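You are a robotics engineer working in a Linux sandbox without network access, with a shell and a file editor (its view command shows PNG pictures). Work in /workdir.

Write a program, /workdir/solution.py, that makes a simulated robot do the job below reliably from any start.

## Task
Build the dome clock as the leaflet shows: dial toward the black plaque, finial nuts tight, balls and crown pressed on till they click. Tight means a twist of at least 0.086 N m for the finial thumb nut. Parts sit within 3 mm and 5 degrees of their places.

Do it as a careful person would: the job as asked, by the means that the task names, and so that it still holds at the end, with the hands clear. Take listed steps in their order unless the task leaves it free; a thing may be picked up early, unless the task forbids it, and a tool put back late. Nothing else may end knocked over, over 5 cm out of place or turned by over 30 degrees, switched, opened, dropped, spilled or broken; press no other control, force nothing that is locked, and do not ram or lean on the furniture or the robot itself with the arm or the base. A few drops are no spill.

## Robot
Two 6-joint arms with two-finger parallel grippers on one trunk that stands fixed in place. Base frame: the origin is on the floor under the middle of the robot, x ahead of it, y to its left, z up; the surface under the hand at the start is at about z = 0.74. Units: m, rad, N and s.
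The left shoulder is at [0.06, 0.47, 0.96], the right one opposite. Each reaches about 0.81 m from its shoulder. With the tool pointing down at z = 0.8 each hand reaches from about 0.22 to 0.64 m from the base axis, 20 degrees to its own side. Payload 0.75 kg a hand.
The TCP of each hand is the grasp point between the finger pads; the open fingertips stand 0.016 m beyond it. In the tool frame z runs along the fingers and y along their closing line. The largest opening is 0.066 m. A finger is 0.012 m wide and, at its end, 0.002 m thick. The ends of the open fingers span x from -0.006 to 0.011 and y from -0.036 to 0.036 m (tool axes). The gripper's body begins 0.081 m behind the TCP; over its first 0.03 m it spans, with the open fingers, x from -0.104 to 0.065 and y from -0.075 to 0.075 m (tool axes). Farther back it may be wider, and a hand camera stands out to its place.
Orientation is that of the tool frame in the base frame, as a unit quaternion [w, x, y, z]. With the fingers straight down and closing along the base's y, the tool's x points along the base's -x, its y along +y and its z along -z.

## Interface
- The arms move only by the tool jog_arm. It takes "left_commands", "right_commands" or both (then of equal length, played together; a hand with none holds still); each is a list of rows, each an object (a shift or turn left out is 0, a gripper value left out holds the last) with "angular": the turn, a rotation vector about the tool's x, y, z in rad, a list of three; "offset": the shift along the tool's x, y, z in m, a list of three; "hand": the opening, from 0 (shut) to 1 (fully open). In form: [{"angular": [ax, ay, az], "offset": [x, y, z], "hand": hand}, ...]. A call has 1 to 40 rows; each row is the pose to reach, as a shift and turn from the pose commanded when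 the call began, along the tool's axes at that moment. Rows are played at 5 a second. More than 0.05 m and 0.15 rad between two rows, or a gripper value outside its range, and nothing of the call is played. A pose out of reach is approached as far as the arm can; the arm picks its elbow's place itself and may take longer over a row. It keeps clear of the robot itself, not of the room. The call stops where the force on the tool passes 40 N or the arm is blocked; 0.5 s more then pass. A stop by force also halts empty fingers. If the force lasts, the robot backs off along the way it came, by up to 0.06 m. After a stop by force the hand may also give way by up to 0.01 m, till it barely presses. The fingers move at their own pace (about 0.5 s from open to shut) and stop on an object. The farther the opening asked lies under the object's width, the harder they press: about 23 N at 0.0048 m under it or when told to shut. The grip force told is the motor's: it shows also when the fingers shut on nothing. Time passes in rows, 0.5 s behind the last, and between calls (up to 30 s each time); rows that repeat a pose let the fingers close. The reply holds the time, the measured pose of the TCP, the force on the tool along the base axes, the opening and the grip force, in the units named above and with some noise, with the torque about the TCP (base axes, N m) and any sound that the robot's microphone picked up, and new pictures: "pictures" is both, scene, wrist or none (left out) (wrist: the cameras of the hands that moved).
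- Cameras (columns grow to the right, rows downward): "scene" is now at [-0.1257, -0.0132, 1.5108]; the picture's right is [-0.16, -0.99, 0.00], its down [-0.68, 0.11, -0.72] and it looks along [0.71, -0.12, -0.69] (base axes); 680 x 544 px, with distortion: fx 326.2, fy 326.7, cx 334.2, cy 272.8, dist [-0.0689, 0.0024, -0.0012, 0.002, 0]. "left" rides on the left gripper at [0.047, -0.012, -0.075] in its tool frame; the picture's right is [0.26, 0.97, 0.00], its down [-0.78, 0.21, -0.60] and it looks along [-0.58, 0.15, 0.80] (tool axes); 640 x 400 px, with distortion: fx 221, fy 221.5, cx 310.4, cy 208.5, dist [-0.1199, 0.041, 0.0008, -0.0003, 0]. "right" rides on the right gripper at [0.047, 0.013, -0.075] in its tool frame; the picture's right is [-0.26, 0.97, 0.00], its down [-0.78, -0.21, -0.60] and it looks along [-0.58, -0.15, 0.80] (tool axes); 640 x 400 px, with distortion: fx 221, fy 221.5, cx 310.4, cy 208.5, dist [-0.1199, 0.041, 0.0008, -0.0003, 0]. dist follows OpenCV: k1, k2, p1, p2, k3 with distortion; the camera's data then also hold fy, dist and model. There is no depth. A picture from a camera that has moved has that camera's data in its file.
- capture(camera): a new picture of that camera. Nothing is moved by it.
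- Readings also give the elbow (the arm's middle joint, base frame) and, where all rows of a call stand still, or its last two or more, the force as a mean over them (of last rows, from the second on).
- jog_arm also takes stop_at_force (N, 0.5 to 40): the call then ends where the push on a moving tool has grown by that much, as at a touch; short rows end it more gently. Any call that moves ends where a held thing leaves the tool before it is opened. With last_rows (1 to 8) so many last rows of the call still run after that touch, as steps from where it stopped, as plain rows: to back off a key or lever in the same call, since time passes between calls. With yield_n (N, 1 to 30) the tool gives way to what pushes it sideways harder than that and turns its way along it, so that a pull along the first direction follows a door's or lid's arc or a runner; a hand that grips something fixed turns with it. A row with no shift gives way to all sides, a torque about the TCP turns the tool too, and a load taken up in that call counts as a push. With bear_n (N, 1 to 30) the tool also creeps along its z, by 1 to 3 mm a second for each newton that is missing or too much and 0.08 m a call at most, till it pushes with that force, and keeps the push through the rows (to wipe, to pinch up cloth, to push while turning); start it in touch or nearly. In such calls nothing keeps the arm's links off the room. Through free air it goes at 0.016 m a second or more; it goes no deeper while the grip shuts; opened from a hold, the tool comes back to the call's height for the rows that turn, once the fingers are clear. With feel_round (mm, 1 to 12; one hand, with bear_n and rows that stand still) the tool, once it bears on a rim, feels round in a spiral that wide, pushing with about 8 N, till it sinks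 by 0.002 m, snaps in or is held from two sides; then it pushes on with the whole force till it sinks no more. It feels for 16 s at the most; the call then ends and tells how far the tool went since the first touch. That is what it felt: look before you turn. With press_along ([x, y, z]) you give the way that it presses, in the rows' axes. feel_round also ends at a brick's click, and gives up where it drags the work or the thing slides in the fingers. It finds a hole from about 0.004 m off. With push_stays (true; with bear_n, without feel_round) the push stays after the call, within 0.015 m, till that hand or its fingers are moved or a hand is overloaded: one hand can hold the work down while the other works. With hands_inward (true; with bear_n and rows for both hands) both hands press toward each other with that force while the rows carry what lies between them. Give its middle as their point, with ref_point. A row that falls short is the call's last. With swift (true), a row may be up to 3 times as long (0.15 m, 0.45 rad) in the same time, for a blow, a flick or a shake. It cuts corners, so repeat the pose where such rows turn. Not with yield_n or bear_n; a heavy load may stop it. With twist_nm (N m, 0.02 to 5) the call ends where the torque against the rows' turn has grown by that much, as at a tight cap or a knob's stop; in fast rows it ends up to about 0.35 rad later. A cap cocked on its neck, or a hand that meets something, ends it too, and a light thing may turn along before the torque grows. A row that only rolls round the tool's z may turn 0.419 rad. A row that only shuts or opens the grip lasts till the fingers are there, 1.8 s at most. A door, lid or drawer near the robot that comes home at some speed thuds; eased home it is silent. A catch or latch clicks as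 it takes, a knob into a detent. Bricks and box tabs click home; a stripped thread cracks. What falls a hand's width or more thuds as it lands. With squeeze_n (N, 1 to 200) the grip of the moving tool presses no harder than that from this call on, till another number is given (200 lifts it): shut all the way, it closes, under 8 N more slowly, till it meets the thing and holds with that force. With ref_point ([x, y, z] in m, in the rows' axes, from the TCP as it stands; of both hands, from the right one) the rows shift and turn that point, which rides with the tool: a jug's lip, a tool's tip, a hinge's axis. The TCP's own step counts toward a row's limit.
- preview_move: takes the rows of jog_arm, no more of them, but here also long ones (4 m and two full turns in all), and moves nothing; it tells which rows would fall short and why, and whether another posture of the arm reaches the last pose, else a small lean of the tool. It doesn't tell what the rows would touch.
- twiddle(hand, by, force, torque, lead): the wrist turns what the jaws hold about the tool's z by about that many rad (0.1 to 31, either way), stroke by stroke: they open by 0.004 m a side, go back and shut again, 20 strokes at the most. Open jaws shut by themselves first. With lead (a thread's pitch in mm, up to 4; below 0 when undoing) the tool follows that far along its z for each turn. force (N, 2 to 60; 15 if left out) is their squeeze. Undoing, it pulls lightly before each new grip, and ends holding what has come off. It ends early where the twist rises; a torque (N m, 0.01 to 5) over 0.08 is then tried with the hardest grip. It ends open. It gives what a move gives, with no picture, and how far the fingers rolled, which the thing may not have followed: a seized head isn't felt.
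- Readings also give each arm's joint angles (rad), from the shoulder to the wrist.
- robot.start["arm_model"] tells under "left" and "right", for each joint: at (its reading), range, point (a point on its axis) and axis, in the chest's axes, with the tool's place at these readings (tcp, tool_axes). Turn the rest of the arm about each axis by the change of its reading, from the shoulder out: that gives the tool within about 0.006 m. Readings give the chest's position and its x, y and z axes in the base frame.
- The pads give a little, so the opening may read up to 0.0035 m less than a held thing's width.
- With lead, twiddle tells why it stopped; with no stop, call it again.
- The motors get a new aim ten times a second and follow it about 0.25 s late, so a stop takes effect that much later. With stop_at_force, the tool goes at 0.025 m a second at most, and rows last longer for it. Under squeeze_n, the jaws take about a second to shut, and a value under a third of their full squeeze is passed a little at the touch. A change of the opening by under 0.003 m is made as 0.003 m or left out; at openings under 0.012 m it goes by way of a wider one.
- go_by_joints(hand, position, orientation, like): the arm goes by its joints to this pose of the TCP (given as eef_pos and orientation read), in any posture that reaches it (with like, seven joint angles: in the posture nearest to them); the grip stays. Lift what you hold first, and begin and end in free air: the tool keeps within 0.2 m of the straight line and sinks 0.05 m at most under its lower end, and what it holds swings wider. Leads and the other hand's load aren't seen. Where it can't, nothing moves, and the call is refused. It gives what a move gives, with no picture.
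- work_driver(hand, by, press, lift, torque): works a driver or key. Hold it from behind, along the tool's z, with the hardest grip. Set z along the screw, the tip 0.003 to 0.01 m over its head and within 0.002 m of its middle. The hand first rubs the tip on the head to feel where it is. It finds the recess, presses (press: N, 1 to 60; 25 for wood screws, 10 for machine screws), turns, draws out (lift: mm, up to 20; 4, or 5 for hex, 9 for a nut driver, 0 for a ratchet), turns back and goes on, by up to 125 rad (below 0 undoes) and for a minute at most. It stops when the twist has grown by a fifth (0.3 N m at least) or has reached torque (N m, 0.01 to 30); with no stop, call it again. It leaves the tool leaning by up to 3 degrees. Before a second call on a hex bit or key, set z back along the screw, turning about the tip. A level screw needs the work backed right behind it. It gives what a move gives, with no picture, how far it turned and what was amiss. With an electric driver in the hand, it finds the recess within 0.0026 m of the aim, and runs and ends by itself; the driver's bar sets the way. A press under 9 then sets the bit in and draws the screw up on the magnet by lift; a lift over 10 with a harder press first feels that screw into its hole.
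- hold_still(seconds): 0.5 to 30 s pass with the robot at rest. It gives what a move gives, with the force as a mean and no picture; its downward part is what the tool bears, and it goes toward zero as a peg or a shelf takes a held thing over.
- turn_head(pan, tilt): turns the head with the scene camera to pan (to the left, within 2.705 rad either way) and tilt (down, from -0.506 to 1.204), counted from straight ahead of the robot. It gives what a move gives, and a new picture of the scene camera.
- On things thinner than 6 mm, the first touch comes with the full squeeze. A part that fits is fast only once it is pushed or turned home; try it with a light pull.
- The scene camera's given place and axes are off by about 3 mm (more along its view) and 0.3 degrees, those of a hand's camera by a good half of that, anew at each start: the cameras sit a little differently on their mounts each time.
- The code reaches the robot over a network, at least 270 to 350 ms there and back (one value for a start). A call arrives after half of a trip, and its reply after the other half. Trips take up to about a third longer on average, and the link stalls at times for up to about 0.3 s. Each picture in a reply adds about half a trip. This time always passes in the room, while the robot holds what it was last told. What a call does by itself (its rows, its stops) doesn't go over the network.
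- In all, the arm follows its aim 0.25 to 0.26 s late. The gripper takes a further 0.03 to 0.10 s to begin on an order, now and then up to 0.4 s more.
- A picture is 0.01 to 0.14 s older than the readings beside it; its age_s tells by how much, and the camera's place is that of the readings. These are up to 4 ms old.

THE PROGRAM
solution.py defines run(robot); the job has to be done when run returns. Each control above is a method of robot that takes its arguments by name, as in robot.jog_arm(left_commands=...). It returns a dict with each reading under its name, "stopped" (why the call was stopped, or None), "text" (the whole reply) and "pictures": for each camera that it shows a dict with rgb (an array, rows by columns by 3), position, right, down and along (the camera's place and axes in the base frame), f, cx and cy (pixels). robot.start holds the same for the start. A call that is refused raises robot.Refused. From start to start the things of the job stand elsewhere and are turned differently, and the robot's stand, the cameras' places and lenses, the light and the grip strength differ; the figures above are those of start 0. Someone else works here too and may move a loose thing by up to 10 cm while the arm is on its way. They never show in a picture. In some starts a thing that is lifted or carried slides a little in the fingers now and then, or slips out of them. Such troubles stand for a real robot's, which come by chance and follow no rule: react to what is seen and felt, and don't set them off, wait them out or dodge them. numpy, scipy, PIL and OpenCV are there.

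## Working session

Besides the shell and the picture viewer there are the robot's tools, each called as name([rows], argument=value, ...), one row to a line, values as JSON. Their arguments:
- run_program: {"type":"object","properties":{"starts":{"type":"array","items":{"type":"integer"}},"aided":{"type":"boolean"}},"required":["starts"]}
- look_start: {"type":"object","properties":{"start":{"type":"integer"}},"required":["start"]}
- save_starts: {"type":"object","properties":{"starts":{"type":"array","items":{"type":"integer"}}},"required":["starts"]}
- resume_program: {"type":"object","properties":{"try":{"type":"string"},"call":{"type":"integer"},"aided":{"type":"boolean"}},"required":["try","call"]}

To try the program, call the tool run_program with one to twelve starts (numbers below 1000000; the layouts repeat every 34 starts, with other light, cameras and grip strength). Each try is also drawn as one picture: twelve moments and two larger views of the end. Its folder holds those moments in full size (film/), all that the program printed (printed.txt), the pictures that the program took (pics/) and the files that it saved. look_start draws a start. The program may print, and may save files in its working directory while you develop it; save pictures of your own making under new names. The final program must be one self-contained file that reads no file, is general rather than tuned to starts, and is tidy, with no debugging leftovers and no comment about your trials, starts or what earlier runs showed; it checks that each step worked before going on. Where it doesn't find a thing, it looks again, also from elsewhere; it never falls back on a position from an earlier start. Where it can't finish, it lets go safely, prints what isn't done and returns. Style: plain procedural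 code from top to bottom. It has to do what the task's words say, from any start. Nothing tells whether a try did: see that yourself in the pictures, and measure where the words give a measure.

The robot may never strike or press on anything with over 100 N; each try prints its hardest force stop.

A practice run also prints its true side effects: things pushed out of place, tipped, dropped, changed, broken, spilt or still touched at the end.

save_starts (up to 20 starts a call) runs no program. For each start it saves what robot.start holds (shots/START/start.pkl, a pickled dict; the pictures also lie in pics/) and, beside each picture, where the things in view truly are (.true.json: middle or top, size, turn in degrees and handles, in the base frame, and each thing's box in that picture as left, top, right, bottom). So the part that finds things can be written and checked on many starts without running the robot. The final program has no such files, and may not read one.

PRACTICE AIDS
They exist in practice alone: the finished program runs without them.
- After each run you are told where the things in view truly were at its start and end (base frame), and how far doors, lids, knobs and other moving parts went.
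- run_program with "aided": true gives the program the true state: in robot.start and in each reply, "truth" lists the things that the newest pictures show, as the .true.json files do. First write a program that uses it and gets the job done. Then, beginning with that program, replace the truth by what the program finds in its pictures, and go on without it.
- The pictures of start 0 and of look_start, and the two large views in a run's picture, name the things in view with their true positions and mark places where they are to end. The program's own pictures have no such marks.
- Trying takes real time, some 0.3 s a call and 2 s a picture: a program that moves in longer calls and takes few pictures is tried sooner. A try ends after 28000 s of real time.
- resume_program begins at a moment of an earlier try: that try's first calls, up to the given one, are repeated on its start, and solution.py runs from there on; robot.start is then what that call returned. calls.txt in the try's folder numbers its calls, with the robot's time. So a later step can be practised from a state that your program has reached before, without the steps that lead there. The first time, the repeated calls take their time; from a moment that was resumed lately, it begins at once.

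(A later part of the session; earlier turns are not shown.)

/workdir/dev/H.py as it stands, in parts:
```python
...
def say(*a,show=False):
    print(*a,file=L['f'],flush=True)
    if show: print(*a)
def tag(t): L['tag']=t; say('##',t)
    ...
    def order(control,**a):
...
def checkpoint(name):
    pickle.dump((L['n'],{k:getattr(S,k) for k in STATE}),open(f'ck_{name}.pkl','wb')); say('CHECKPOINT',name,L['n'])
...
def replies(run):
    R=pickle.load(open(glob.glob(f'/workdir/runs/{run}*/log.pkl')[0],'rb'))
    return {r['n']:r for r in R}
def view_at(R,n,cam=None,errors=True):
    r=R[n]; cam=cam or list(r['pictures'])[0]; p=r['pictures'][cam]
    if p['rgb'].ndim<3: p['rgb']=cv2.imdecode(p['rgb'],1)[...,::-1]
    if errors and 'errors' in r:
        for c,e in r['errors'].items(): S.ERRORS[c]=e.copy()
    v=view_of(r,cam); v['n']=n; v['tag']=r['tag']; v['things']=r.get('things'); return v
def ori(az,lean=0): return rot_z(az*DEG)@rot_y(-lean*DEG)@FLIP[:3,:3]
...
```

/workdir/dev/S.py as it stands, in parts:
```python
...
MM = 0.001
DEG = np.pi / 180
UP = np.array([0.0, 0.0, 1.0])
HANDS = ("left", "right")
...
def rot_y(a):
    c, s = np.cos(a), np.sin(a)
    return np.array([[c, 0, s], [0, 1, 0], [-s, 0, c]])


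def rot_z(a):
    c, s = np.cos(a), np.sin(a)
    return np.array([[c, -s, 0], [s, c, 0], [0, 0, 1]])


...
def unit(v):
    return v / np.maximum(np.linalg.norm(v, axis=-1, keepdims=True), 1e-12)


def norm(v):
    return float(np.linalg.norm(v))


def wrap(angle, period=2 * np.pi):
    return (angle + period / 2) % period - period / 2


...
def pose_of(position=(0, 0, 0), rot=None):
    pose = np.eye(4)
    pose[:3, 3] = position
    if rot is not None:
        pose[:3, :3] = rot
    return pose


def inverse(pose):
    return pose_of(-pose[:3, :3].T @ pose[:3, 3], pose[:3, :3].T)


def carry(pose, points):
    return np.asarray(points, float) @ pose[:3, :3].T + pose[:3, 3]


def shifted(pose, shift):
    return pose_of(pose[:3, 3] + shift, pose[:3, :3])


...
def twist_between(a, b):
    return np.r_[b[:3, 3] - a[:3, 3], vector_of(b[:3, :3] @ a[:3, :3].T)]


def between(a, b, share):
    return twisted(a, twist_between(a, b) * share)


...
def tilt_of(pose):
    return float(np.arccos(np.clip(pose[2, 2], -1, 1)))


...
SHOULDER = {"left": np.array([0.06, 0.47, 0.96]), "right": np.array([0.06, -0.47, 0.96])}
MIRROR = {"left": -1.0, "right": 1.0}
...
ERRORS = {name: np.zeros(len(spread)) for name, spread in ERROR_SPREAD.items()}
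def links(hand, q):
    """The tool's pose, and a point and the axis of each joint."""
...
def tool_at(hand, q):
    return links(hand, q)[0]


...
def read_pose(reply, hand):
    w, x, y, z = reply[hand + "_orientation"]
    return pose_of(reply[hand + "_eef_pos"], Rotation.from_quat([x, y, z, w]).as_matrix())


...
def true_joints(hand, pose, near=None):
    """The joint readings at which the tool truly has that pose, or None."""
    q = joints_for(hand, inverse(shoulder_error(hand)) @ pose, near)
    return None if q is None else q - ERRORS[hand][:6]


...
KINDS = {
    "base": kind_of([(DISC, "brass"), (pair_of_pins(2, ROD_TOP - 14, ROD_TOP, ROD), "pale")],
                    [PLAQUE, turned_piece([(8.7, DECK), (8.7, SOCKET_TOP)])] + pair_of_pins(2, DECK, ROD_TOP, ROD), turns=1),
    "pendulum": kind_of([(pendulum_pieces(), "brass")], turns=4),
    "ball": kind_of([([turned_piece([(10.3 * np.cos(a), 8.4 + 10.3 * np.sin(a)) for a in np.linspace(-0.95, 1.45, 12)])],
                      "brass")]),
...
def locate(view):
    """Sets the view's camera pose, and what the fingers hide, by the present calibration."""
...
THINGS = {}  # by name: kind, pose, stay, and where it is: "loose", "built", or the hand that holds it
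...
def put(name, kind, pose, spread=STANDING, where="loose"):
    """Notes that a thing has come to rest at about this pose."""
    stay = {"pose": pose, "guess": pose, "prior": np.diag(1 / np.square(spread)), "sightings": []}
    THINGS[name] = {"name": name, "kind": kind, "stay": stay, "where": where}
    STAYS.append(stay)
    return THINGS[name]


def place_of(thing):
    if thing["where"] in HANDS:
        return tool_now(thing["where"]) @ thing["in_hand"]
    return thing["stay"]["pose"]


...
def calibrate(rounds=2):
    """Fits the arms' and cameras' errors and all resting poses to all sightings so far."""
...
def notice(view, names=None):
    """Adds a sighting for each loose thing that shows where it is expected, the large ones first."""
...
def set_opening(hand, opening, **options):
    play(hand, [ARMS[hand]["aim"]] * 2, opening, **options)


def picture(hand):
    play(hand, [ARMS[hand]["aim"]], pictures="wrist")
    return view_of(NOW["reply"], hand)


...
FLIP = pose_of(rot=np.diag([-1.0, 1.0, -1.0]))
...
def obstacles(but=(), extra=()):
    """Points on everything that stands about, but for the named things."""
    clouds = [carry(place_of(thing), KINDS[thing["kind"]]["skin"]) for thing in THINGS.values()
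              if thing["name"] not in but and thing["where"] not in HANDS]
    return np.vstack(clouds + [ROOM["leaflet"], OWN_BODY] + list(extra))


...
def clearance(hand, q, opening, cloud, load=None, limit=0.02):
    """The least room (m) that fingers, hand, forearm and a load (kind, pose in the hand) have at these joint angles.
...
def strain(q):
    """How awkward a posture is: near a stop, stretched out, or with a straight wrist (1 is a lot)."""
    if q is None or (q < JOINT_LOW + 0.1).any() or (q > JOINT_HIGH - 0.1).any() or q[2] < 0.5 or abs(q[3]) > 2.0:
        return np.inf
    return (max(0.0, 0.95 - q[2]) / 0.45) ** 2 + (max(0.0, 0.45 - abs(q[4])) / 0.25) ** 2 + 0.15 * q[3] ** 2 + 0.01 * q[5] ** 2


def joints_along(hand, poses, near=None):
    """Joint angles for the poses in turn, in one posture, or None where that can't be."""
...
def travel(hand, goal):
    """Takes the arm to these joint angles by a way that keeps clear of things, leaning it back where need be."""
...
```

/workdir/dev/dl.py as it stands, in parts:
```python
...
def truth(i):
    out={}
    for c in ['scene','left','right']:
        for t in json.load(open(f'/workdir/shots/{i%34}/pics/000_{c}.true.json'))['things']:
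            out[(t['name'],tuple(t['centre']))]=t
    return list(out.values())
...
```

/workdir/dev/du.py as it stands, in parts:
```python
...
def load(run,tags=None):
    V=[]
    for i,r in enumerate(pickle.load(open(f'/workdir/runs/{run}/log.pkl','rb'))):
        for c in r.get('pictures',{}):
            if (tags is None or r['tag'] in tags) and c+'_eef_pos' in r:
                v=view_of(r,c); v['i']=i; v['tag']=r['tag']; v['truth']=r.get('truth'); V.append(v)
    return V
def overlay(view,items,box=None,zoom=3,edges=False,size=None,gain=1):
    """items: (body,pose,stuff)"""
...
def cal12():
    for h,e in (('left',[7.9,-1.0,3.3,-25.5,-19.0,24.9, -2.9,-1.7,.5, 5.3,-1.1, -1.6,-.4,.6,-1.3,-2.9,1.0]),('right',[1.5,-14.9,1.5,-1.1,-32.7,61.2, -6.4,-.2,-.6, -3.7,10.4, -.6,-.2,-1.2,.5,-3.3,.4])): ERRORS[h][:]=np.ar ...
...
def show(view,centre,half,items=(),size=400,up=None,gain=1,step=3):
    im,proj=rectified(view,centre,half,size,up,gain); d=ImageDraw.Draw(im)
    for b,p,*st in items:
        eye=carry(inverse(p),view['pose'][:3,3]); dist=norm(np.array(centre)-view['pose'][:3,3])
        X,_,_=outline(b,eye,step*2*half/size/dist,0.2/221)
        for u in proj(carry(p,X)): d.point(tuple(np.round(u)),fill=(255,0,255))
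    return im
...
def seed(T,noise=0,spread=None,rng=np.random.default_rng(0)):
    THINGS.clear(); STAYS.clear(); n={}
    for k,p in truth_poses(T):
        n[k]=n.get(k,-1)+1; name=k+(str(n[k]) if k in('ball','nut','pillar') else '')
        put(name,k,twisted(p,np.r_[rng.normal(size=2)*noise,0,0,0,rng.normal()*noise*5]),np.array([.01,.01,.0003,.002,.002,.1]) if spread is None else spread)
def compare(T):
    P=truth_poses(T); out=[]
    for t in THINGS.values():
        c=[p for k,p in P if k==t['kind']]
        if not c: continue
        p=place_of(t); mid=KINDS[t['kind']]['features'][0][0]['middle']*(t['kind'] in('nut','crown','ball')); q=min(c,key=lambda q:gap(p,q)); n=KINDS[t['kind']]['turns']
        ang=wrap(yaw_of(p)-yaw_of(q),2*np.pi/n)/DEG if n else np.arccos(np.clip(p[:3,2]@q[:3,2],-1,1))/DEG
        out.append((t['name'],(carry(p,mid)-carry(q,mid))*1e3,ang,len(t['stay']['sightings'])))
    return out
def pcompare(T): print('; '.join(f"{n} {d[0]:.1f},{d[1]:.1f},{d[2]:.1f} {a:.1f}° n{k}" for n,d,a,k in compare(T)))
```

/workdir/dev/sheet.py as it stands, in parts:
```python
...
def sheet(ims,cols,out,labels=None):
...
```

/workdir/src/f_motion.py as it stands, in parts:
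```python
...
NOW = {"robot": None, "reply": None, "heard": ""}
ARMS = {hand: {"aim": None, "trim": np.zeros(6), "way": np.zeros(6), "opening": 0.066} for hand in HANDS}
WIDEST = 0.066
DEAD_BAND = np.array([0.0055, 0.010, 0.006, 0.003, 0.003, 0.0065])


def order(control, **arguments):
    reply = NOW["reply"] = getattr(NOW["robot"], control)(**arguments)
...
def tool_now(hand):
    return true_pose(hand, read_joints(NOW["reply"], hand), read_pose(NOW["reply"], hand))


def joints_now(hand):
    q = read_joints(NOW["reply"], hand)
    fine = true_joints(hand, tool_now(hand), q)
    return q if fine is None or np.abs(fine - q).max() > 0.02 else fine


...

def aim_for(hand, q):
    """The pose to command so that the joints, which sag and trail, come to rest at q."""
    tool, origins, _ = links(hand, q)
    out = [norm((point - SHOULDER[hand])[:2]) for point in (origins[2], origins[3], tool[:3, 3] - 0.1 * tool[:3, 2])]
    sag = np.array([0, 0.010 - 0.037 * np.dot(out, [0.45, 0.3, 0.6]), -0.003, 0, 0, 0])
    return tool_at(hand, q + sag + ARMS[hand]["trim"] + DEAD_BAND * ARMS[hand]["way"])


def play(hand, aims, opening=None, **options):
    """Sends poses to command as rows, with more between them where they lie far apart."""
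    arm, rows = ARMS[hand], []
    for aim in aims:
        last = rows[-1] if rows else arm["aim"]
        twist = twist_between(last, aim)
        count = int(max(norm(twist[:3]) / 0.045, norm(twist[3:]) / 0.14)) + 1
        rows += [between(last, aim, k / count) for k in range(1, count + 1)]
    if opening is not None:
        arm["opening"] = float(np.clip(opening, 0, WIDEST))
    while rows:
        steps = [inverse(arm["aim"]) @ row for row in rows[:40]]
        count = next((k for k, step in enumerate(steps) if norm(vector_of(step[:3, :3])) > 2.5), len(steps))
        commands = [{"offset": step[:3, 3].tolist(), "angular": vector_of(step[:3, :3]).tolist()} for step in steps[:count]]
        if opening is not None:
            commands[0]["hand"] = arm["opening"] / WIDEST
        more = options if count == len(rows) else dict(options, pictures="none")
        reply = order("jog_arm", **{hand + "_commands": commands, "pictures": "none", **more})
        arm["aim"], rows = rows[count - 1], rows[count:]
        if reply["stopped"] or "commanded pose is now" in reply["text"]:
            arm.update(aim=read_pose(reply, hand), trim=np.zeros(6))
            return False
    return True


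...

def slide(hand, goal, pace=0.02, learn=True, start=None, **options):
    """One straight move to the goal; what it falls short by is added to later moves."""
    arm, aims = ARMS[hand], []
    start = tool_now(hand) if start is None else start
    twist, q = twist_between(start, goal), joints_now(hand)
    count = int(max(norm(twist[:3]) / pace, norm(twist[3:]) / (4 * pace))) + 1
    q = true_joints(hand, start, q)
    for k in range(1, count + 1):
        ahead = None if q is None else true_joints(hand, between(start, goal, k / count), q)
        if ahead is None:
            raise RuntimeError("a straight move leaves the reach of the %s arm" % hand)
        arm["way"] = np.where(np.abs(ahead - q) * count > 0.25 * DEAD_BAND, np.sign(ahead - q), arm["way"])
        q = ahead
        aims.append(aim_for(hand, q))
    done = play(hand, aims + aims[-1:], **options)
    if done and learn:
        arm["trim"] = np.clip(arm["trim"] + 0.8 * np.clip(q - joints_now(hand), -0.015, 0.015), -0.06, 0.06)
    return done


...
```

```bash
cd /workdir && python3 - <<'EOF'
s=open('src/f_motion.py').read()
s=s.replace('''ARMS = {hand: {"aim": None, "trim": np.zeros(6), "way": np.zeros(6), "opening": 0.066} for hand in HANDS}
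WIDEST = 0.066
DEAD_BAND = np.array([0.0055, 0.010, 0.006, 0.003, 0.003, 0.0065])
''','''WIDEST = 0.066
# For each arm: the commanded pose, what is added to the joints' lead, where each joint stands in its
# friction band (-1 to 1), and the point of the tool that is to be placed exactly.
ARMS = {hand: {"aim": None, "trim": np.zeros(6), "way": np.zeros(6), "point": np.zeros(3)} for hand in HANDS}
''')
a=s.index('def aim_for'); b=s.index('def play')
s=s[:a]+'''def bands(hand, q):
    """The joints sag and stick: the middle and half width of the lead that the command has over them."""
    tool, origins, _ = links(hand, q)
    elbow, out = [norm((point - SHOULDER[hand])[:2]) for point in (origins[2], carry(tool, [0, 0, -0.1]))]
    middle = np.array([0, 0.0035 - 0.05 * out, 0.03 * (elbow - out), 0, 0, 0]) + ARMS[hand]["trim"]
    return middle, np.array([0.005, 0.002 + 0.5 * np.clip(-middle[1], 0, 0.05), 0.0065, 0.0015, 0.0015, 0.004])


def command_for(hand, q):
    middle, half = bands(hand, q)
    return q + middle + half * ARMS[hand]["way"]


'''+s[b:]
s=s.replace('''    if opening is not None:
        arm["opening"] = float(np.clip(opening, 0, WIDEST))
''','').replace('''commands[0]["hand"] = arm["opening"] / WIDEST''','''commands[0]["hand"] = float(np.clip(opening / WIDEST, 0, 1))''')
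a=s.index('def slide')
s=s[:a]+'''def miss(hand, goal):
    """How far the tool's chosen point is from where the goal has it."""
    return carry(goal, ARMS[hand]["point"]) - carry(tool_now(hand), ARMS[hand]["point"])


def steadied(hand, goal):
    """The tool's pose and joints now, with a slight wobble of the wrist from the goal's orientation left out."""
    pose, q = tool_now(hand), joints_now(hand)
    if norm(twist_between(pose, goal)[3:]) < 0.012:
        calm = shifted(goal, -miss(hand, goal))
        calm_q = true_joints(hand, calm, q)
        if calm_q is not None:
            return calm, calm_q
    return pose, q


def slide(hand, goal, pace=0.02, learn=True, **options):
    """One straight move to the goal; what it falls short by is added to later moves."""
    arm, aims = ARMS[hand], []
    start, first = steadied(hand, goal)
    twist, q = twist_between(start, goal), first
    count = int(max(norm(twist[:3]) / pace, norm(twist[3:]) / (4 * pace))) + 1
    for k in range(1, count + 1):
        before, q = q, true_joints(hand, between(start, goal, k / count), q)
        if q is None:
            raise RuntimeError("a straight move leaves the reach of the %s arm" % hand)
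        rate = (q - before) * count
        arm["way"] = arm["way"] + (np.sign(rate) - arm["way"]) * np.interp(np.abs(rate), [0.0005, 0.0015, 0.008], [0, 0.7, 1])
        command = command_for(hand, q)
        aims.append(tool_at(hand, command))
    done = play(hand, aims + aims[-1:], **options)
    if done and learn:
        q = steadied(hand, goal)[1]
        middle, half = bands(hand, q)
        moved = (q - first) * np.sign(rate) > 0.0025
        arm["way"] = np.where(moved, np.sign(rate), np.clip((command - q - middle) / half, -1, 1))
        arm["trim"] = np.clip(arm["trim"] + 0.8 * np.clip(command - command_for(hand, q), -0.02, 0.02), -0.08, 0.08)
    return done


def settle(hand, goal, tolerance=0.001, tries=5, **options):
    """Straight moves till the tool is at the goal; its height may be off by twice the tolerance."""
    for _ in range(tries):
        if not slide(hand, goal, **options):
            return False
        if norm(miss(hand, goal) * [1, 1, 0.5]) < tolerance:
            break
    return True


def swing(hand, q):
    """Goes by the joints to these angles."""
    arm = ARMS[hand]
    arm.update(trim=np.zeros(6), way=np.sign(q - joints_now(hand)))
    aim = tool_at(hand, command_for(hand, q))
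    x, y, z, w = Rotation.from_matrix(aim[:3, :3]).as_quat().tolist()
    reply = order("go_by_joints", hand=hand, position=aim[:3, 3].tolist(), orientation=[w, x, y, z],
                  like=np.insert(q, 2, 0.0).tolist())
    arm["aim"] = read_pose(reply, hand) if reply["stopped"] else aim
    return not reply["stopped"]
'''
open('src/f_motion.py','w').write(s)
EOF
cat > solution.py <<'EOF'
import sys; sys.path.insert(0,'/workdir/dev')
from H import *
import os
@guarded
def run(robot):
    n=int(os.getcwd().split('start')[-1]); seed(truth(n)); rng=np.random.default_rng(n); D=[]
    for h in HANDS:
        k=0
        while k<7:
            r=rng.uniform(.35,.68); a=rng.uniform(-60,10)*(-MIRROR[h]); p=SHOULDER[h]*[1,1,0]+[r*np.cos(a*DEG),r*np.sin(a*DEG),rng.uniform(.80,.9)]
            G=pose_of(p,ori(a+rng.uniform(-30,30),rng.choice([0,0,25,40]))@rot_z(rng.uniform(-1,1))); q=true_joints(h,G); q0=true_joints(h,shifted(G,.07*UP))
            if strain(q)>1.2 or strain(q0)>1.5 or clearance(h,q,.066,obstacles(),limit=.06)<.03 or p[0]>.55 or p[0]<.27: continue
            k+=1; travel(h,q0); out=[miss(h,shifted(G,.07*UP))]
            for dz in (.04,.02,.01,.005,0,0,0):
                T=shifted(G,dz*UP); slide(h,T); out.append(miss(h,T))
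            T=shifted(G,np.r_[rng.normal(size=2)*.002,0])
            for i in range(4): slide(h,T); out.append(miss(h,T))
            o=np.array(out)*1e3
            say(h[0],'%.2f'%r,'lat',np.round(np.hypot(o[:,0],o[:,1]),1),'z',np.round(o[:,2],1),show=False)
EOF
```

```text
(no output)
```

run_program(starts=[3])

```text
start 3: the program ran to its end; ended at 230 s after 170 calls; force stops 0; side effects: none; picture: runs/011_start3/film.png
truly, at the start (base frame, m): clock base middle [0.344, -0.008, 0.796], turned 99.0 degrees; pendulum middle [0.304, 0.488, 0.772], turned -58.0 degrees; clock pillar middle [0.355, 0.371, 0.783], turned -92.0 degrees; clock pillar middle [0.353, 0.315, 0.783], turned -92.0 degrees; clock platform middle [0.412, 0.334, 0.766], turned -92.0 degrees; clock movement middle [0.485, 0.021, 0.776], turned -16.0 degrees; glass dome middle [0.422, -0.354, 0.851], turned -18.0 degrees; pendulum ball middle [0.276, 0.25, 0.757], turned 72.0 degrees; pendulum ball middle [0.235, 0.422, 0.749], turned 3.0 degrees; pendulum ball middle [0.397, 0.17, 0.757], turned 122.0 degrees; pendulum ball middle [0.542, 0.082, 0.749], turned 52.0 degrees; finial thumb nut middle [0.222, 0.048, 0.748], turned -48.0 degrees; finial thumb nut middle [0.25, -0.361, 0.748], turned 88.0 degrees; clock crown middle [0.341, -0.218, 0.748], turned 36.0 degrees; clock parts board middle [0.352, 0.286, 0.751], turned -92.0 degrees; crown block middle [0.26, -0.24, 0.749], turned -90.0 degrees
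truly, at the end (base frame, m): clock base middle [0.344, -0.008, 0.796], turned 99.0 degrees; pendulum middle [0.304, 0.488, 0.772], turned -58.0 degrees; clock pillar middle [0.355, 0.371, 0.783], turned -92.0 degrees; clock pillar middle [0.353, 0.315, 0.783], turned -92.0 degrees; clock platform middle [0.412, 0.334, 0.766], turned -92.0 degrees; clock movement middle [0.485, 0.021, 0.776], turned -16.0 degrees; glass dome middle [0.422, -0.354, 0.851], turned -18.0 degrees; pendulum ball middle [0.276, 0.25, 0.757], turned 72.0 degrees; pendulum ball middle [0.235, 0.422, 0.749], turned 3.0 degrees; pendulum ball middle [0.397, 0.17, 0.757], turned 122.0 degrees; pendulum ball middle [0.542, 0.082, 0.749], turned 52.0 degrees; finial thumb nut middle [0.222, 0.048, 0.748], turned -48.0 degrees; finial thumb nut middle [0.25, -0.361, 0.748], turned 88.0 degrees; clock crown middle [0.341, -0.218, 0.748], turned 36.0 degrees; crown block middle [0.26, -0.24, 0.749], turned -90.0 degrees; clock parts board middle [0.352, 0.286, 0.751], turned -92.0 degrees
```

```bash
cd /workdir && grep " lat " runs/011_start3/log.txt
```

```text
l 0.38 lat [1.6 0.3 0.2 0.7 0.6 0.7 0.9 0.7 1.2 1.4 0.6 0.4] z [ 0.1 -1.3  0.8  0.4  0.3  0.1  0.4  0.2 -1.  -0.8  0.9  0. ]
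l 0.45 lat [1.4 1.3 1.6 0.7 1.2 0.6 0.3 0.4 0.4 1.  2.1 0.5] z [-0.3  0.8 -1.1  0.   0.   0.   0.2  1.3  1.3 -0.7 -0.4 -0.9]
l 0.41 lat [0.7 0.7 0.5 0.6 0.9 1.1 0.8 1.1 2.  1.3 0.3 0.7] z [ 0.6  1.2 -1.  -0.4 -0.4  0.5  1.4  1.   0.7 -0.3 -0.2 -0.9]
l 0.41 lat [1.1 1.2 0.9 1.1 0.3 0.5 0.9 1.1 0.5 0.5 0.6 0.8] z [-0.   0.7 -0.8  0.6  0.3 -0.5  0.6 -0.  -0.  -0.   0.6  0.8]
l 0.39 lat [1.4 0.6 0.7 0.2 0.6 0.6 0.7 1.  1.2 0.8 0.2 1. ] z [ 0.3 -1.2 -0.   1.  -0.   0.4  0.7  0.9  0.9  0.5 -1.2 -0.9]
l 0.48 lat [2.1 1.4 1.  1.  1.1 0.2 0.2 1.8 1.9 0.6 0.8 0.9] z [-0.6 -0.8  0.1 -1.6  0.4  0.2  0.4  1.9  3.4 -0.8 -1.   0.4]
l 0.44 lat [0.9 0.6 0.9 0.5 0.2 0.5 0.6 1.4 0.9 1.6 0.8 1.4] z [ 0.1  0.5  0.2 -0.8 -0.2 -0.3  0.7  1.5 -1.  -0.6 -0.1  2.1]
r 0.57 lat [1.9 0.9 0.3 0.3 0.2 0.4 0.7 1.1 1.5 1.7 0.6 1.2] z [ 1.1 -1.3  0.6  0.6 -0.4 -0.1  0.3 -0.1  0.6  0.4 -0.6 -0.7]
r 0.57 lat [1.9 1.1 0.7 0.1 1.  1.1 0.4 0.2 0.5 0.4 0.4 0.5] z [ 1.1 -0.6 -0.5  0.6 -0.4 -0.4  1.6  0.2  1.3 -0.5 -0.7  0. ]
r 0.53 lat [1.  0.9 0.8 0.6 0.6 0.9 1.2 1.6 0.5 0.7 0.6 0.5] z [-0.5 -1.2  0.3 -0.2 -0.3  0.3  1.1  2.1  1.4  0.8  0.1  0. ]
r 0.54 lat [1.1 0.7 0.3 0.5 0.5 0.7 0.8 1.6 1.3 0.9 0.9 0.1] z [ 0.4 -0.8  1.4 -0.3  0.3  0.1  3.7  0.4 -2.1 -0.2 -0.   0.3]
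r 0.39 lat [0.7 1.2 0.8 0.9 0.8 0.4 1.3 1.6 0.6 0.7 0.5 1.3] z [-1.2 -0.  -0.4 -0.6 -0.1  0.9  1.5  1.1  0.3 -0.  -0.3 -0.8]
r 0.43 lat [1.3 0.4 0.8 0.2 0.6 0.8 1.4 1.1 0.8 0.7 0.3 1.4] z [ 0.4 -1.5 -0.2  0.4  0.5  0.3  1.   0.9  0.2 -1.2 -1.   1.4]
r 0.43 lat [0.3 0.7 1.1 0.9 0.3 1.  1.  0.9 2.4 0.7 0.5 0.9] z [-0.7 -0.5 -0.8 -1.2  0.6 -0.4  0.1  1.   0.6 -0.5 -0.4 -0.2]
```

```bash
cd /workdir && cat > src/h_grips.py <<'EOF'


# ---------------------------------------------------------------- choosing a grip

SPOKES = 24
# Where a thing is taken: the height of the pads on it, how far beyond the TCP that lies, its width there (mm),
# how the tool may lean (degrees), and on which of the SPOKES headings in the thing's own frame.
GRIPS = {
    "base": (35, 11, 17.4, (0, 15, -15, 30, -30, 40), range(SPOKES)),
    "pendulum": (55, 6, 11, (0, 15, -15, 30, -30, 45, -45), range(SPOKES)),
    "ball": (8.5, 9.5, 21, (0, 15, -15, 30, -30, 40, -40), range(SPOKES)),
    "pillar": (60, 6, 14.5, (0, 15, -15, 30, -30, 45, -45), range(SPOKES)),
    "platform": (1.5, 9, 28.5, (0, 15, -15, 30, -30), (0, 12)),
    "nut": (8, 10, 16, (0, 15, -15, 30, -30), range(SPOKES)),
    "movement": (44, 6, 48, (0, 15, -15, 30, -30, 45, -45), (6, 18)),
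    "crown": (20, 9, 16.8, (0, 15, -15, 30, -30, 45, -45), range(SPOKES)),
    "dome": (214, 8, 24, (0, 15, -15, 30, -30, 45, -45, 60, -60), range(SPOKES)),
}
PAD_X = 3.5 * MM


def grip_on(kind, lean, heading):
    """The tool's pose in the thing's frame; with a lean above 0 it points along the heading, the camera beneath it."""
    height, depth = GRIPS[kind][:2]
    rot = rot_z(heading) @ rot_y(-lean * DEG) @ FLIP[:3, :3]
    depth += 2.5 * abs(np.sin(lean * DEG))
    return pose_of(height * MM * UP - rot @ [PAD_X, 0, min(depth, 12) * MM], rot)


def open_width(kind):
    return min(WIDEST, (GRIPS[kind][2] + 14) * MM)


def station(hand, tool, rise):
    """A place of the tool that is reached from so far straight above, with the cost of its postures."""
    path = joints_along(hand, [shifted(tool, share * rise * UP) for share in (0, 0.15, 0.4, 0.7, 1)])
    cost = np.inf if path is None else 0.5 * strain(path[0]) + 0.3 * strain(path[-1]) + 0.3 * bands(hand, path[0])[1][1] / 0.012
    return {"hand": hand, "tool": tool, "rise": rise, "path": path, "cost": cost, "crowding": None}


def crowding(place, opening, cloud, own=None):
    """What it costs that things stand near the hand on its way down to a station."""
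    if place["crowding"] is None:
        room = 1.0
        for q in place["path"]:
            room = min(room, clearance(place["hand"], q, opening, cloud, limit=0.012))
            if room < 0.001 or (own is not None and clearance(place["hand"], q, opening, own, limit=0.002) < 0.001):
                room = 0.0
                break
        place["room"] = room
        place["crowding"] = np.inf if room < 0.001 else 3 * (1 - room / 0.012) ** 3
    return place["crowding"]


def plan_carry(thing, goal, lift, drop, hands=HANDS, leans=None, turns=None):
    """The best way to take a thing and set it at the goal with one hand, or None.

    It is lifted by 'lift' and let down from 'drop' above the goal; it may end in any of 'turns' headings.
    """
    kind, here = thing["kind"], place_of(thing)
    turns = (KINDS[kind]["turns"] or SPOKES) if turns is None else turns
    spoke, options = 2 * np.pi / SPOKES, []
    for hand in hands:
        for lean in GRIPS[kind][3] if leans is None else leans:
            grips = [grip_on(kind, lean, k * spoke) for k in range(SPOKES)]
            takes = {k: station(hand, here @ grips[k], lift) for k in GRIPS[kind][4]}
            takes = {k: take for k, take in takes.items() if take["cost"] < np.inf}
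            sets = [station(hand, goal @ grip, drop) for grip in grips] if takes else []
            for k, take in takes.items():
                for j in range(k, k + SPOKES, SPOKES // turns):
                    cost = take["cost"] + 1.5 * sets[j % SPOKES]["cost"] + (lean / 50) ** 2
                    options.append((cost, take, sets[j % SPOKES], grips[k]))
    cloud, own, best = obstacles([thing["name"]]), carry(here, KINDS[kind]["skin"]), {"cost": np.inf}
    for cost, take, put_down, grip in sorted(options, key=lambda option: option[0]):
        if cost >= best["cost"]:
            break
        cost += crowding(take, open_width(kind), cloud, own)
        if cost < best["cost"]:
            cost += crowding(put_down, open_width(kind) - 0.005, cloud)
        if cost < best["cost"]:
            best = {"cost": cost, "hand": take["hand"], "take": take, "set": put_down, "grip": grip,
                    "goal": put_down["tool"] @ inverse(grip)}
    return best if best["cost"] < np.inf else None
EOF
cat > dev/X.py <<'EOF'
"""experiment helpers"""
from H import *
def look(h,names=None):
    v=picture(h); s=notice(v,names); say('saw',s); return v
def take(t,plan,squeeze=None):
    h=plan['hand']; tag('take '+t['name']); ARMS[h]['point']=np.array([.0035,0,.008])
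    say('plan',h,'cost %.2f'%plan['cost'],'lean %.0f'%(tilt_of(plan['grip']@FLIP)/DEG),'room',plan['take']['room'],plan['set']['room'])
    off=plan['take']['tool'][:3,:3]; P0=place_of(t)
    G=lambda: shifted(plan['take']['tool'],place_of(t)[:3,3]-P0[:3,3]) if not KINDS[t['kind']]['turns'] else place_of(t)@plan['grip']
    set_opening(h,open_width(t['kind'])); travel(h,plan['take']['path'][-1]); look(h)
    slide(h,shifted(G(),.03*UP)); look(h)
    slide(h,shifted(G(),.012*UP)); slide(h,shifted(G(),.004*UP)); slide(h,G()); say('miss',miss(h,G())*1e3)
    tool=tool_now(h)
    set_opening(h,0,**({'squeeze_n':squeeze} if squeeze else {}))
    ih=inverse(tool_now(h))@place_of(t); c=carry(ih,[0,0,GRIPS[t['kind']][0]*MM]); say('grip point',c*1e3)
    t.update(where=h,in_hand=shifted(ih,[0,-c[1],0])); picture(h)
    slide(h,shifted(tool,.02*UP),pace=.01); slide(h,shifted(tool,plan['take']['rise']*UP)); picture(h)
def tool_goal(t,goal): return goal@inverse(t['in_hand'])
def after_bear(h):
    ARMS[h]['aim']=tool_at(h,command_for(h,joints_now(h))+[0,.008,0,0,0,0])
def bear(h,n,rows=10,**o):
    R=tool_now(h)[:3,:3]
    r=S.order('jog_arm',**{h+'_commands':[{'offset':[0,0,0]}]*rows},bear_n=n,press_along=(R.T@-UP).tolist(),pictures='none',**o)
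    return r
def where(t,goal): return np.round((place_of(t)[:3,3]-goal[:3,3])*1e3,1)
def side_view(h,point,az,dist=.16,lean=62):
    """other hand looks at point"""
    best=None
    for a in range(0,360,10):
        for l in (-45,-60,-75,45):
            R=ori(a,l); T=pose_of(np.array(point)-R@[-.035,0,dist-.075],R); q=true_joints(h,T)
            c=strain(q)
            if c<3 and clearance(h,q,.066,obstacles(),limit=.03)>.02:
                c+=.3*(l>0)+abs(wrap((a+180*(l<0)-az)*DEG))
                if best is None or c<best[0]: best=(c,q)
    return best and best[1]
EOF
cat > solution.py <<'EOF'
import sys; sys.path.insert(0,'/workdir/dev')
from X import *
@guarded
def run(robot):
    cal12(); seed(truth(12),spread=np.array([.001,.001,.0003,.002,.002,.02]))
    b=THINGS['base']; t=THINGS['pendulum']
    goal=place_of(b)@pose_of([0,0,.0255])
    t0=time.time(); plan=plan_carry(t,goal,.07,.06,['left']); say('plan time',time.time()-t0); h=plan['hand']
    take(t,plan); tag('carry')
    rel=inverse(place_of(b))@plan['goal']; g=lambda dz: tool_goal(t,shifted(place_of(b)@rel,dz*UP))
    ARMS[h]['point']=t['in_hand'][:3,3]
    travel(h,true_joints(h,g(.1),plan['set']['path'][-1])); look(h)
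    slide(h,g(.06)); look(h); slide(h,g(.035)); look(h)
    tag('insert')
    for dz in (.025,.02,.017): slide(h,g(dz)); say(where(t,place_of(b)@rel))
    picture(h); checkpoint('a')
    for dz in (.014,.011,.008,.005,.002,0):
        slide(h,g(dz),learn=False); say(where(t,place_of(b)@rel))
    picture(h)
    bear(h,4); say(where(t,place_of(b)@rel))
    bear(h,8,feel_round=3); say(where(t,place_of(b)@rel)); picture(h); after_bear(h)
    set_opening(h,open_width('pendulum')); put('pendulum','pendulum',place_of(b)@rel,np.array([.001,.001,.003,.02,.02,.1]))
    slide(h,shifted(tool_now(h),.03*UP)); look(h); slide(h,shifted(tool_now(h),.06*UP)); look(h)
    say(inverse(place_of(b))@place_of(THINGS['pendulum'])*1000); checkpoint('b')
EOF
```

```text
(no output)
```

run_program(starts=[12])

```text
start 12: the program ran to its end; ended at 73 s after 39 calls; force stops 0; side effects: none; picture: runs/012_start12/film.png
truly, at the start (base frame, m): clock base middle [0.392, 0.031, 0.796], turned 172.0 degrees; pendulum middle [0.521, 0.209, 0.772], turned 101.0 degrees; clock pillar middle [0.387, 0.372, 0.783], turned -98.0 degrees; clock pillar middle [0.38, 0.317, 0.783], turned -98.0 degrees; clock platform middle [0.44, 0.33, 0.766], turned -98.0 degrees; clock movement middle [0.478, -0.171, 0.776], turned 145.0 degrees; glass dome middle [0.633, -0.269, 0.851], turned -78.0 degrees; pendulum ball middle [0.43, 0.474, 0.749], turned 40.0 degrees; pendulum ball middle [0.258, 0.04, 0.749], turned -6.0 degrees; pendulum ball middle [0.346, 0.463, 0.749], turned 121.0 degrees; pendulum ball middle [0.566, 0.276, 0.749], turned -46.0 degrees; finial thumb nut middle [0.537, -0.074, 0.748], turned 97.0 degrees; finial thumb nut middle [0.493, -0.102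, 0.748], turned 136.0 degrees; clock crown middle [0.237, -0.023, 0.748], turned 57.0 degrees; clock parts board middle [0.376, 0.288, 0.751], turned -98.0 degrees; crown block middle [0.31, -0.24, 0.749], turned -90.0 degrees
truly, at the end (base frame, m): clock base middle [0.392, 0.031, 0.796], turned 172.0 degrees; pendulum middle [0.392, 0.03, 0.8], turned 84.0 degrees; clock pillar middle [0.387, 0.372, 0.783], turned -98.0 degrees; clock pillar middle [0.38, 0.317, 0.783], turned -98.0 degrees; clock platform middle [0.44, 0.33, 0.766], turned -98.0 degrees; clock movement middle [0.478, -0.171, 0.776], turned 145.0 degrees; glass dome middle [0.633, -0.269, 0.851], turned -78.0 degrees; pendulum ball middle [0.43, 0.474, 0.749], turned 40.0 degrees; pendulum ball middle [0.258, 0.04, 0.749], turned -6.0 degrees; pendulum ball middle [0.346, 0.463, 0.749], turned 121.0 degrees; pendulum ball middle [0.566, 0.276, 0.749], turned -46.0 degrees; finial thumb nut middle [0.537, -0.074, 0.748], turned 97.0 degrees; finial thumb nut middle [0.493, -0.102, 0.748], turned 136.0 degrees; clock crown middle [0.237, -0.023, 0.748], turned 57.0 degrees; clock parts board middle [0.376, 0.288, 0.751], turned -98.0 degrees; crown block middle [0.31, -0.24, 0.749], turned -90.0 degrees
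```

```bash
cd /workdir && cut -c1-330 runs/012_start12/log.txt
```

```text
plan time 0.16364741325378418
## take pendulum
plan left cost 0.88 lean 0 room 0.012 0.012
   1    1.5 jog_ar2 L [ 405.4  299.1 1012.2] F[-1.7, 0.1, -0.6] T[-0.08, -0.02, 0.0] w24.7 g0.1   
   2    3.9 go_by_0 R [ 209.5 -453.6 1115.3] F[1.6, 1.0, 1.1] T[-0.01, -0.02, -0.05] w66.0 g0.1   
   3    5.7 go_by_0 L [523.1 208.  870.7] F[-5.0, 3.0, -0.2] T[0.04, 0.03, 0.02] w24.7 g0.1   
   4    6.7 jog_ar1 L [523.8 207.4 870.2] F[-5.5, 3.3, 0.4] T[0.08, 0.01, 0.07] w24.7 g0.2 {'pictures': 'wrist'}  
saw ['pendulum', 'ball3']
   5    8.7 jog_ar4 L [524.1 207.9 830.5] F[0.3, 1.0, 1.1] T[0.0, 0.04, -0.05] w24.7 g0.0   
   6    9.7 jog_ar1 L [523.9 207.9 830.2] F[-0.3, -0.2, 1.3] T[0.0, 0.04, -0.04] w24.7 g0.0 {'pictures': 'wrist'}  
saw ['pendulum', 'ball3']
   7   11.2 jog_ar2 L [523.7 207.3 813.5] F[0.9, -0.1, 1.2] T[0.01, 0.04, -0.07] w24.7 g0.1   
   8   12.5 jog_ar2 L [523.7 207.  805.1] F[0.5, -0.2, 0.8] T[0.0, 0.06, -0.06] w24.7 g0.0   
   9   13.8 jog_ar2 L [523.5 206.4 801.6] F[0.8, -0.1, 1.2] T[0.03, 0.07, -0.01] w24.7 g0.0   
miss [ 0.05  0.55 -0.67]
  10   15.2 jog_ar2 L [522.9 206.6 800.9] F[1.4, 0.0, 4.1] T[0.02, 0.14, -0.03] w10.7 g33.3   
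grip point [3.14 0.64 6.  ]
  11   16.3 jog_ar1 L [523.  206.6 800.8] F[1.2, 0.2, 5.3] T[0.05, 0.12, -0.06] w10.7 g32.9 {'pictures': 'wrist'}  
  12   18.1 jog_ar4 L [523.3 206.6 819.7] F[0.9, 0.1, -2.0] T[-0.02, -0.03, 0.01] w10.7 g32.8   
  13   19.8 jog_ar4 L [522.7 206.6 870.5] F[0.5, 0.3, -2.7] T[0.01, -0.06, 0.01] w10.7 g32.8   
  14   20.9 jog_ar1 L [522.8 206.6 871.3] F[0.2, 0.4, -3.1] T[0.0, -0.03, 0.01] w10.7 g33.0 {'pictures': 'wrist'}  
## carry
  15   22.7 go_by_0 L [387.5  23.6 925.2] F[-4.5, 6.1, -1.8] T[-0.04, -0.03, -0.08] w10.7 g32.8   
  16   23.7 jog_ar1 L [388.3  24.  925.7] F[-3.5, 4.3, -0.4] T[-0.04, 0.01, -0.07] w10.7 g33.2 {'pictures': 'wrist'}  
saw ['base', 'crown', 'nut0', 'ball3']
  17   25.5 jog_ar3 L [393.2  27.4 885.5] F[0.0, -1.3, 1.2] T[0.03, 0.07, -0.08] w10.7 g32.9   
  18   26.5 jog_ar1 L [393.2  27.6 885.2] F[0.5, -1.1, 0.7] T[0.08, 0.02, -0.03] w10.7 g33.5 {'pictures': 'wrist'}  
saw ['base', 'block', 'nut0']
  19   28.2 jog_ar3 L [394.9  28.  861.9] F[0.3, -1.4, 0.5] T[0.06, 0.01, 0.03] w10.7 g33.4   
  20   29.3 jog_ar1 L [394.9  28.2 861.6] F[0.6, -0.4, 0.5] T[0.06, 0.02, 0.02] w10.7 g32.9 {'pictures': 'wrist'}  
saw ['base', 'block', 'nut0']
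## insert
  21   30.8 jog_ar2 L [394.8  27.9 851.7] F[1.4, -0.8, 0.3] T[0.04, 0.01, -0.06] w10.7 g33.1   
[ 0.6  0.4 25.1]
  22   32.1 jog_ar2 L [394.5  28.3 846.6] F[1.3, -0.4, 2.0] T[0.08, 0.0, -0.04] w10.7 g33.0   
[ 0.2  0.7 20. ]
  23   33.3 jog_ar2 L [394.1  28.3 842.7] F[-0.7, 1.6, 0.8] T[0.1, 0.02, -0.06] w10.7 g32.6   
[-0.4  1.  16.1]
  24   34.4 jog_ar1 L [394.   28.3 842.4] F[-0.2, 0.9, 0.2] T[0.06, 0.01, -0.06] w10.7 g33.0 {'pictures': 'wrist'}  
CHECKPOINT a 24
  25   35.9 jog_ar2 L [395.1  26.9 842.2] F[-4.1, 5.7, -0.3] T[0.01, 0.0, 0.0] w10.7 g33.1   
[ 0.9 -0.6 15.6]
  26   37.1 jog_ar2 L [395.   26.6 840.3] F[1.8, -0.8, 4.8] T[0.13, 0.06, -0.01] w10.7 g33.3   
[ 0.8 -1.1 13.7]
  27   38.4 jog_ar2 L [395.1  26.5 836.9] F[0.1, -1.0, 0.6] T[0.02, 0.02, 0.01] w10.7 g33.1   
[ 0.9 -1.2 10.3]
  28   39.6 jog_ar2 L [395.   26.5 833.8] F[1.1, -1.5, 0.3] T[0.09, -0.02, -0.04] w10.7 g32.9   
[ 0.8 -1.3  7.2]
  29   40.9 jog_ar2 L [395.   26.7 830.9] F[-0.1, 1.3, 2.1] T[0.08, 0.03, -0.03] w10.7 g32.7   
[ 0.7 -1.   4.3]
  30   42.2 jog_ar2 L [394.8  26.8 827.8] F[-0.7, 2.4, 3.9] T[0.08, 0.0, -0.02] w10.7 g33.6   
[ 0.5 -0.7  1.2]
  31   43.2 jog_ar1 L [394.8  26.8 827.8] F[-0.2, 1.0, 3.8] T[0.05, 0.0, 0.0] w10.7 g32.5 {'pictures': 'wrist'}  
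  32   46.3 jog_ar10 L [395.   26.6 827.8] F[-1.0, 2.7, 5.8] T[0.11, 0.08, 0.0] w10.7 g32.5 {'bear_n': 4, 'press_along': [-0.0054097802894277555, -0.00482419878144235, 0.999973730346621]}  
[ 0.7 -1.1  1.2]
  33   63.3 jog_ar10 L [396.5  25.5 826.2] F[5.4, -3.6, 8.2] T[0.01, -0.01, -0.02] w10.7 g32.6 {'bear_n': 8, 'press_along': [-0.0027299177659567356, -0.003879390154669793, 0.9999887488772154], 'feel_round': 3}  ['the left tool went since the first touch: [0.0013, -0.0014, -0.0018]']
[ 3.  -3.3 -0.3]
  34   64.4 jog_ar1 L [396.1  25.7 826.2] F[4.4, -4.6, 9.3] T[0.01, -0.03, 0.03] w10.7 g32.7 {'pictures': 'wrist'}  
  35   67.3 jog_ar2 L [396.1  25.5 826.3] F[0.2, -0.5, -0.6] T[0.1, 0.05, -0.02] w24.7 g0.0   
  36   68.8 jog_ar3 L [392.   24.4 854.3] F[2.9, -4.0, -1.2] T[0.02, 0.03, -0.02] w24.7 g0.0   
  37   69.8 jog_ar1 L [392.   24.3 854.5] F[2.7, -4.1, -1.3] T[0.05, 0.04, 0.0] w24.7 g0.3 {'pictures': 'wrist'}  
saw ['base', 'nut0', 'nut1']
  38   72.0 jog_ar5 L [390.1  26.  912.3] F[-0.1, 0.2, -1.9] T[0.0, -0.06, 0.01] w24.7 g0.1   
  39   73.1 jog_ar1 L [390.1  25.8 912.8] F[0.5, -0.5, -2.0] T[-0.02, -0.09, 0.0] w24.7 g0.1 {'pictures': 'wrist'}  
saw ['base', 'nut0', 'nut1', 'ball3']
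[[   -1.5   1000.      -0.21     0.03]
 [-1000.      -1.5     -0.08    -0.1 ]
 [   -0.08     0.21  1000.      25.48]
 [    0.       0.       0.    1000.  ]]
CHECKPOINT b 39
real time 56
```

```bash
cd /workdir && cat > dev/v.py <<'EOF'
"""v.py run n1,n2,... [half mm] [thing|tcp] [size]: rectified crops with the believed outlines"""
import sys; sys.path.insert(0,'/workdir/dev')
from H import *
R=replies(sys.argv[1]); ns=[int(x) for x in sys.argv[2].split(',')]; half=float(sys.argv[3])/1000 if len(sys.argv)>3 else 0; what=sys.argv[4] if len(sys.argv)>4 else 'tcp'; size=int(sys.argv[5]) if len(sys.argv)>5 else 400
ims=[]
for n in ns:
    v=view_at(R,n); items=[(b,p) for k,w,p in v['things'].values() for b,st in KINDS[k]['features'] if carry(inverse(v['pose'])@p,b['middle'])[2]>0.02]
    if not half:
        ims.append(overlay(v,items,box=(0,0)+v['rgb'].shape[1::-1],zoom=1)); continue
    c=carry(v['tool'],[.003,0,float(what[3:] or 12)/1000]) if what.startswith('tcp') else carry(v['things'][what][2],KINDS[v['things'][what][0]]['solid']['middle'])
    up=None if abs(unit(c-v['pose'][:3,3])[2])<.8 else -v['tool'][:3,0]
    ims.append(show(v,c,half,items,size,up=up,gain=1.3,step=6))
sheet(ims,min(len(ims),(1280//ims[0].size[0])),'/workdir/tmp/v.png',ns)
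EOF
python3 dev/v.py 012 6,11,14,24,34,37 45 tcp30 && cat > tmp/mk12.py <<'EOF'
import sys; sys.path.insert(0,'/workdir/dev')
from H import *
V=load('005_start12'); cal12(); seed(truth(12),spread=np.array([.001,.001,.0002,.001,.001,.02]))
E={k:v.copy() for k,v in ERRORS.items()}
for v in V:
    if v['camera']=='scene': continue
    locate(v); notice(v)
pcompare(truth(12)); print({k:v*1e3 for k,v in ERRORS.items()})
for t in THINGS.values(): t['stay']['sightings']=t['stay']['sightings'][::3]
calibrate(); pcompare(truth(12))
pickle.dump((0,{k:getattr(S,k) for k in ('THINGS','STAYS','DOUBT','ERRORS')}),open('dev/state12.pkl','wb'))
EOF
python3 tmp/mk12.py
```

```text
base 0.2,-0.5,1.1 -0.2° n51; pendulum 0.1,0.4,-0.3 0.5° n44; pillar0 0.2,0.8,-0.1 0.0° n30; pillar1 -0.3,0.1,-0.0 0.0° n32; platform -0.1,0.3,-0.2 0.3° n43; movement 0.5,-0.8,-0.3 -0.1° n30; dome -0.1,-0.2,-0.1 0.0° n5; ball0 -0.2,0.7,0.1 0.0° n24; ball1 0.2,0.1,-0.2 0.0° n31; ball2 0.3,0.9,0.1 0.0° n18; ball3 0.5,0.4,0.2 0.0° n32; nut0 -0.4,-0.5,-0.2 0.1° n18; nut1 -0.3,-0.5,-0.2 0.4° n27; crown 0.1,-1.2,-0.1 0.1° n20; board -0.2,0.5,0.1 0.3° n55; block -0.0,-0.6,0.2 0.0° n28
{'left': array([  6.97,   1.13,   1.27, -25.26, -19.26,  23.1 ,  -3.62,  -1.28,   1.06,   3.73,  -0.81,  -1.52,  -0.31,   0.5 ,  -1.13,  -3.25,  -0.19]), 'right': array([  1.74, -12.36,   2.74,  -1.84, -35.2 ,  61.42,  -6.19,  -1.24,   0.33,   0.49,  12.24,  -0.61,   0.  ,  -1.49,   1.03,  -3.79,   0.19]), 'scene': array([0., 0., 0., 0., 0., 0.])}
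base 0.2,-0.4,0.8 -0.2° n17; pendulum 0.1,0.3,-0.1 0.6° n15; pillar0 0.1,0.8,-0.1 0.0° n10; pillar1 -0.2,0.0,-0.0 0.0° n11; platform -0.1,0.2,-0.1 0.3° n15; movement 0.6,-0.9,-0.2 -0.2° n10; dome -0.3,-0.4,-0.1 0.0° n2; ball0 -0.3,0.9,0.0 0.0° n8; ball1 0.2,-0.2,-0.2 0.0° n11; ball2 0.2,1.2,0.0 0.0° n6; ball3 0.6,0.4,0.1 0.0° n11; nut0 -0.5,-0.2,-0.0 0.4° n6; nut1 -0.6,-0.3,-0.2 0.4° n9; crown 0.3,-1.4,-0.0 0.2° n7; board -0.1,0.6,0.1 0.3° n19; block 0.1,-0.4,0.1 -0.0° n10
```

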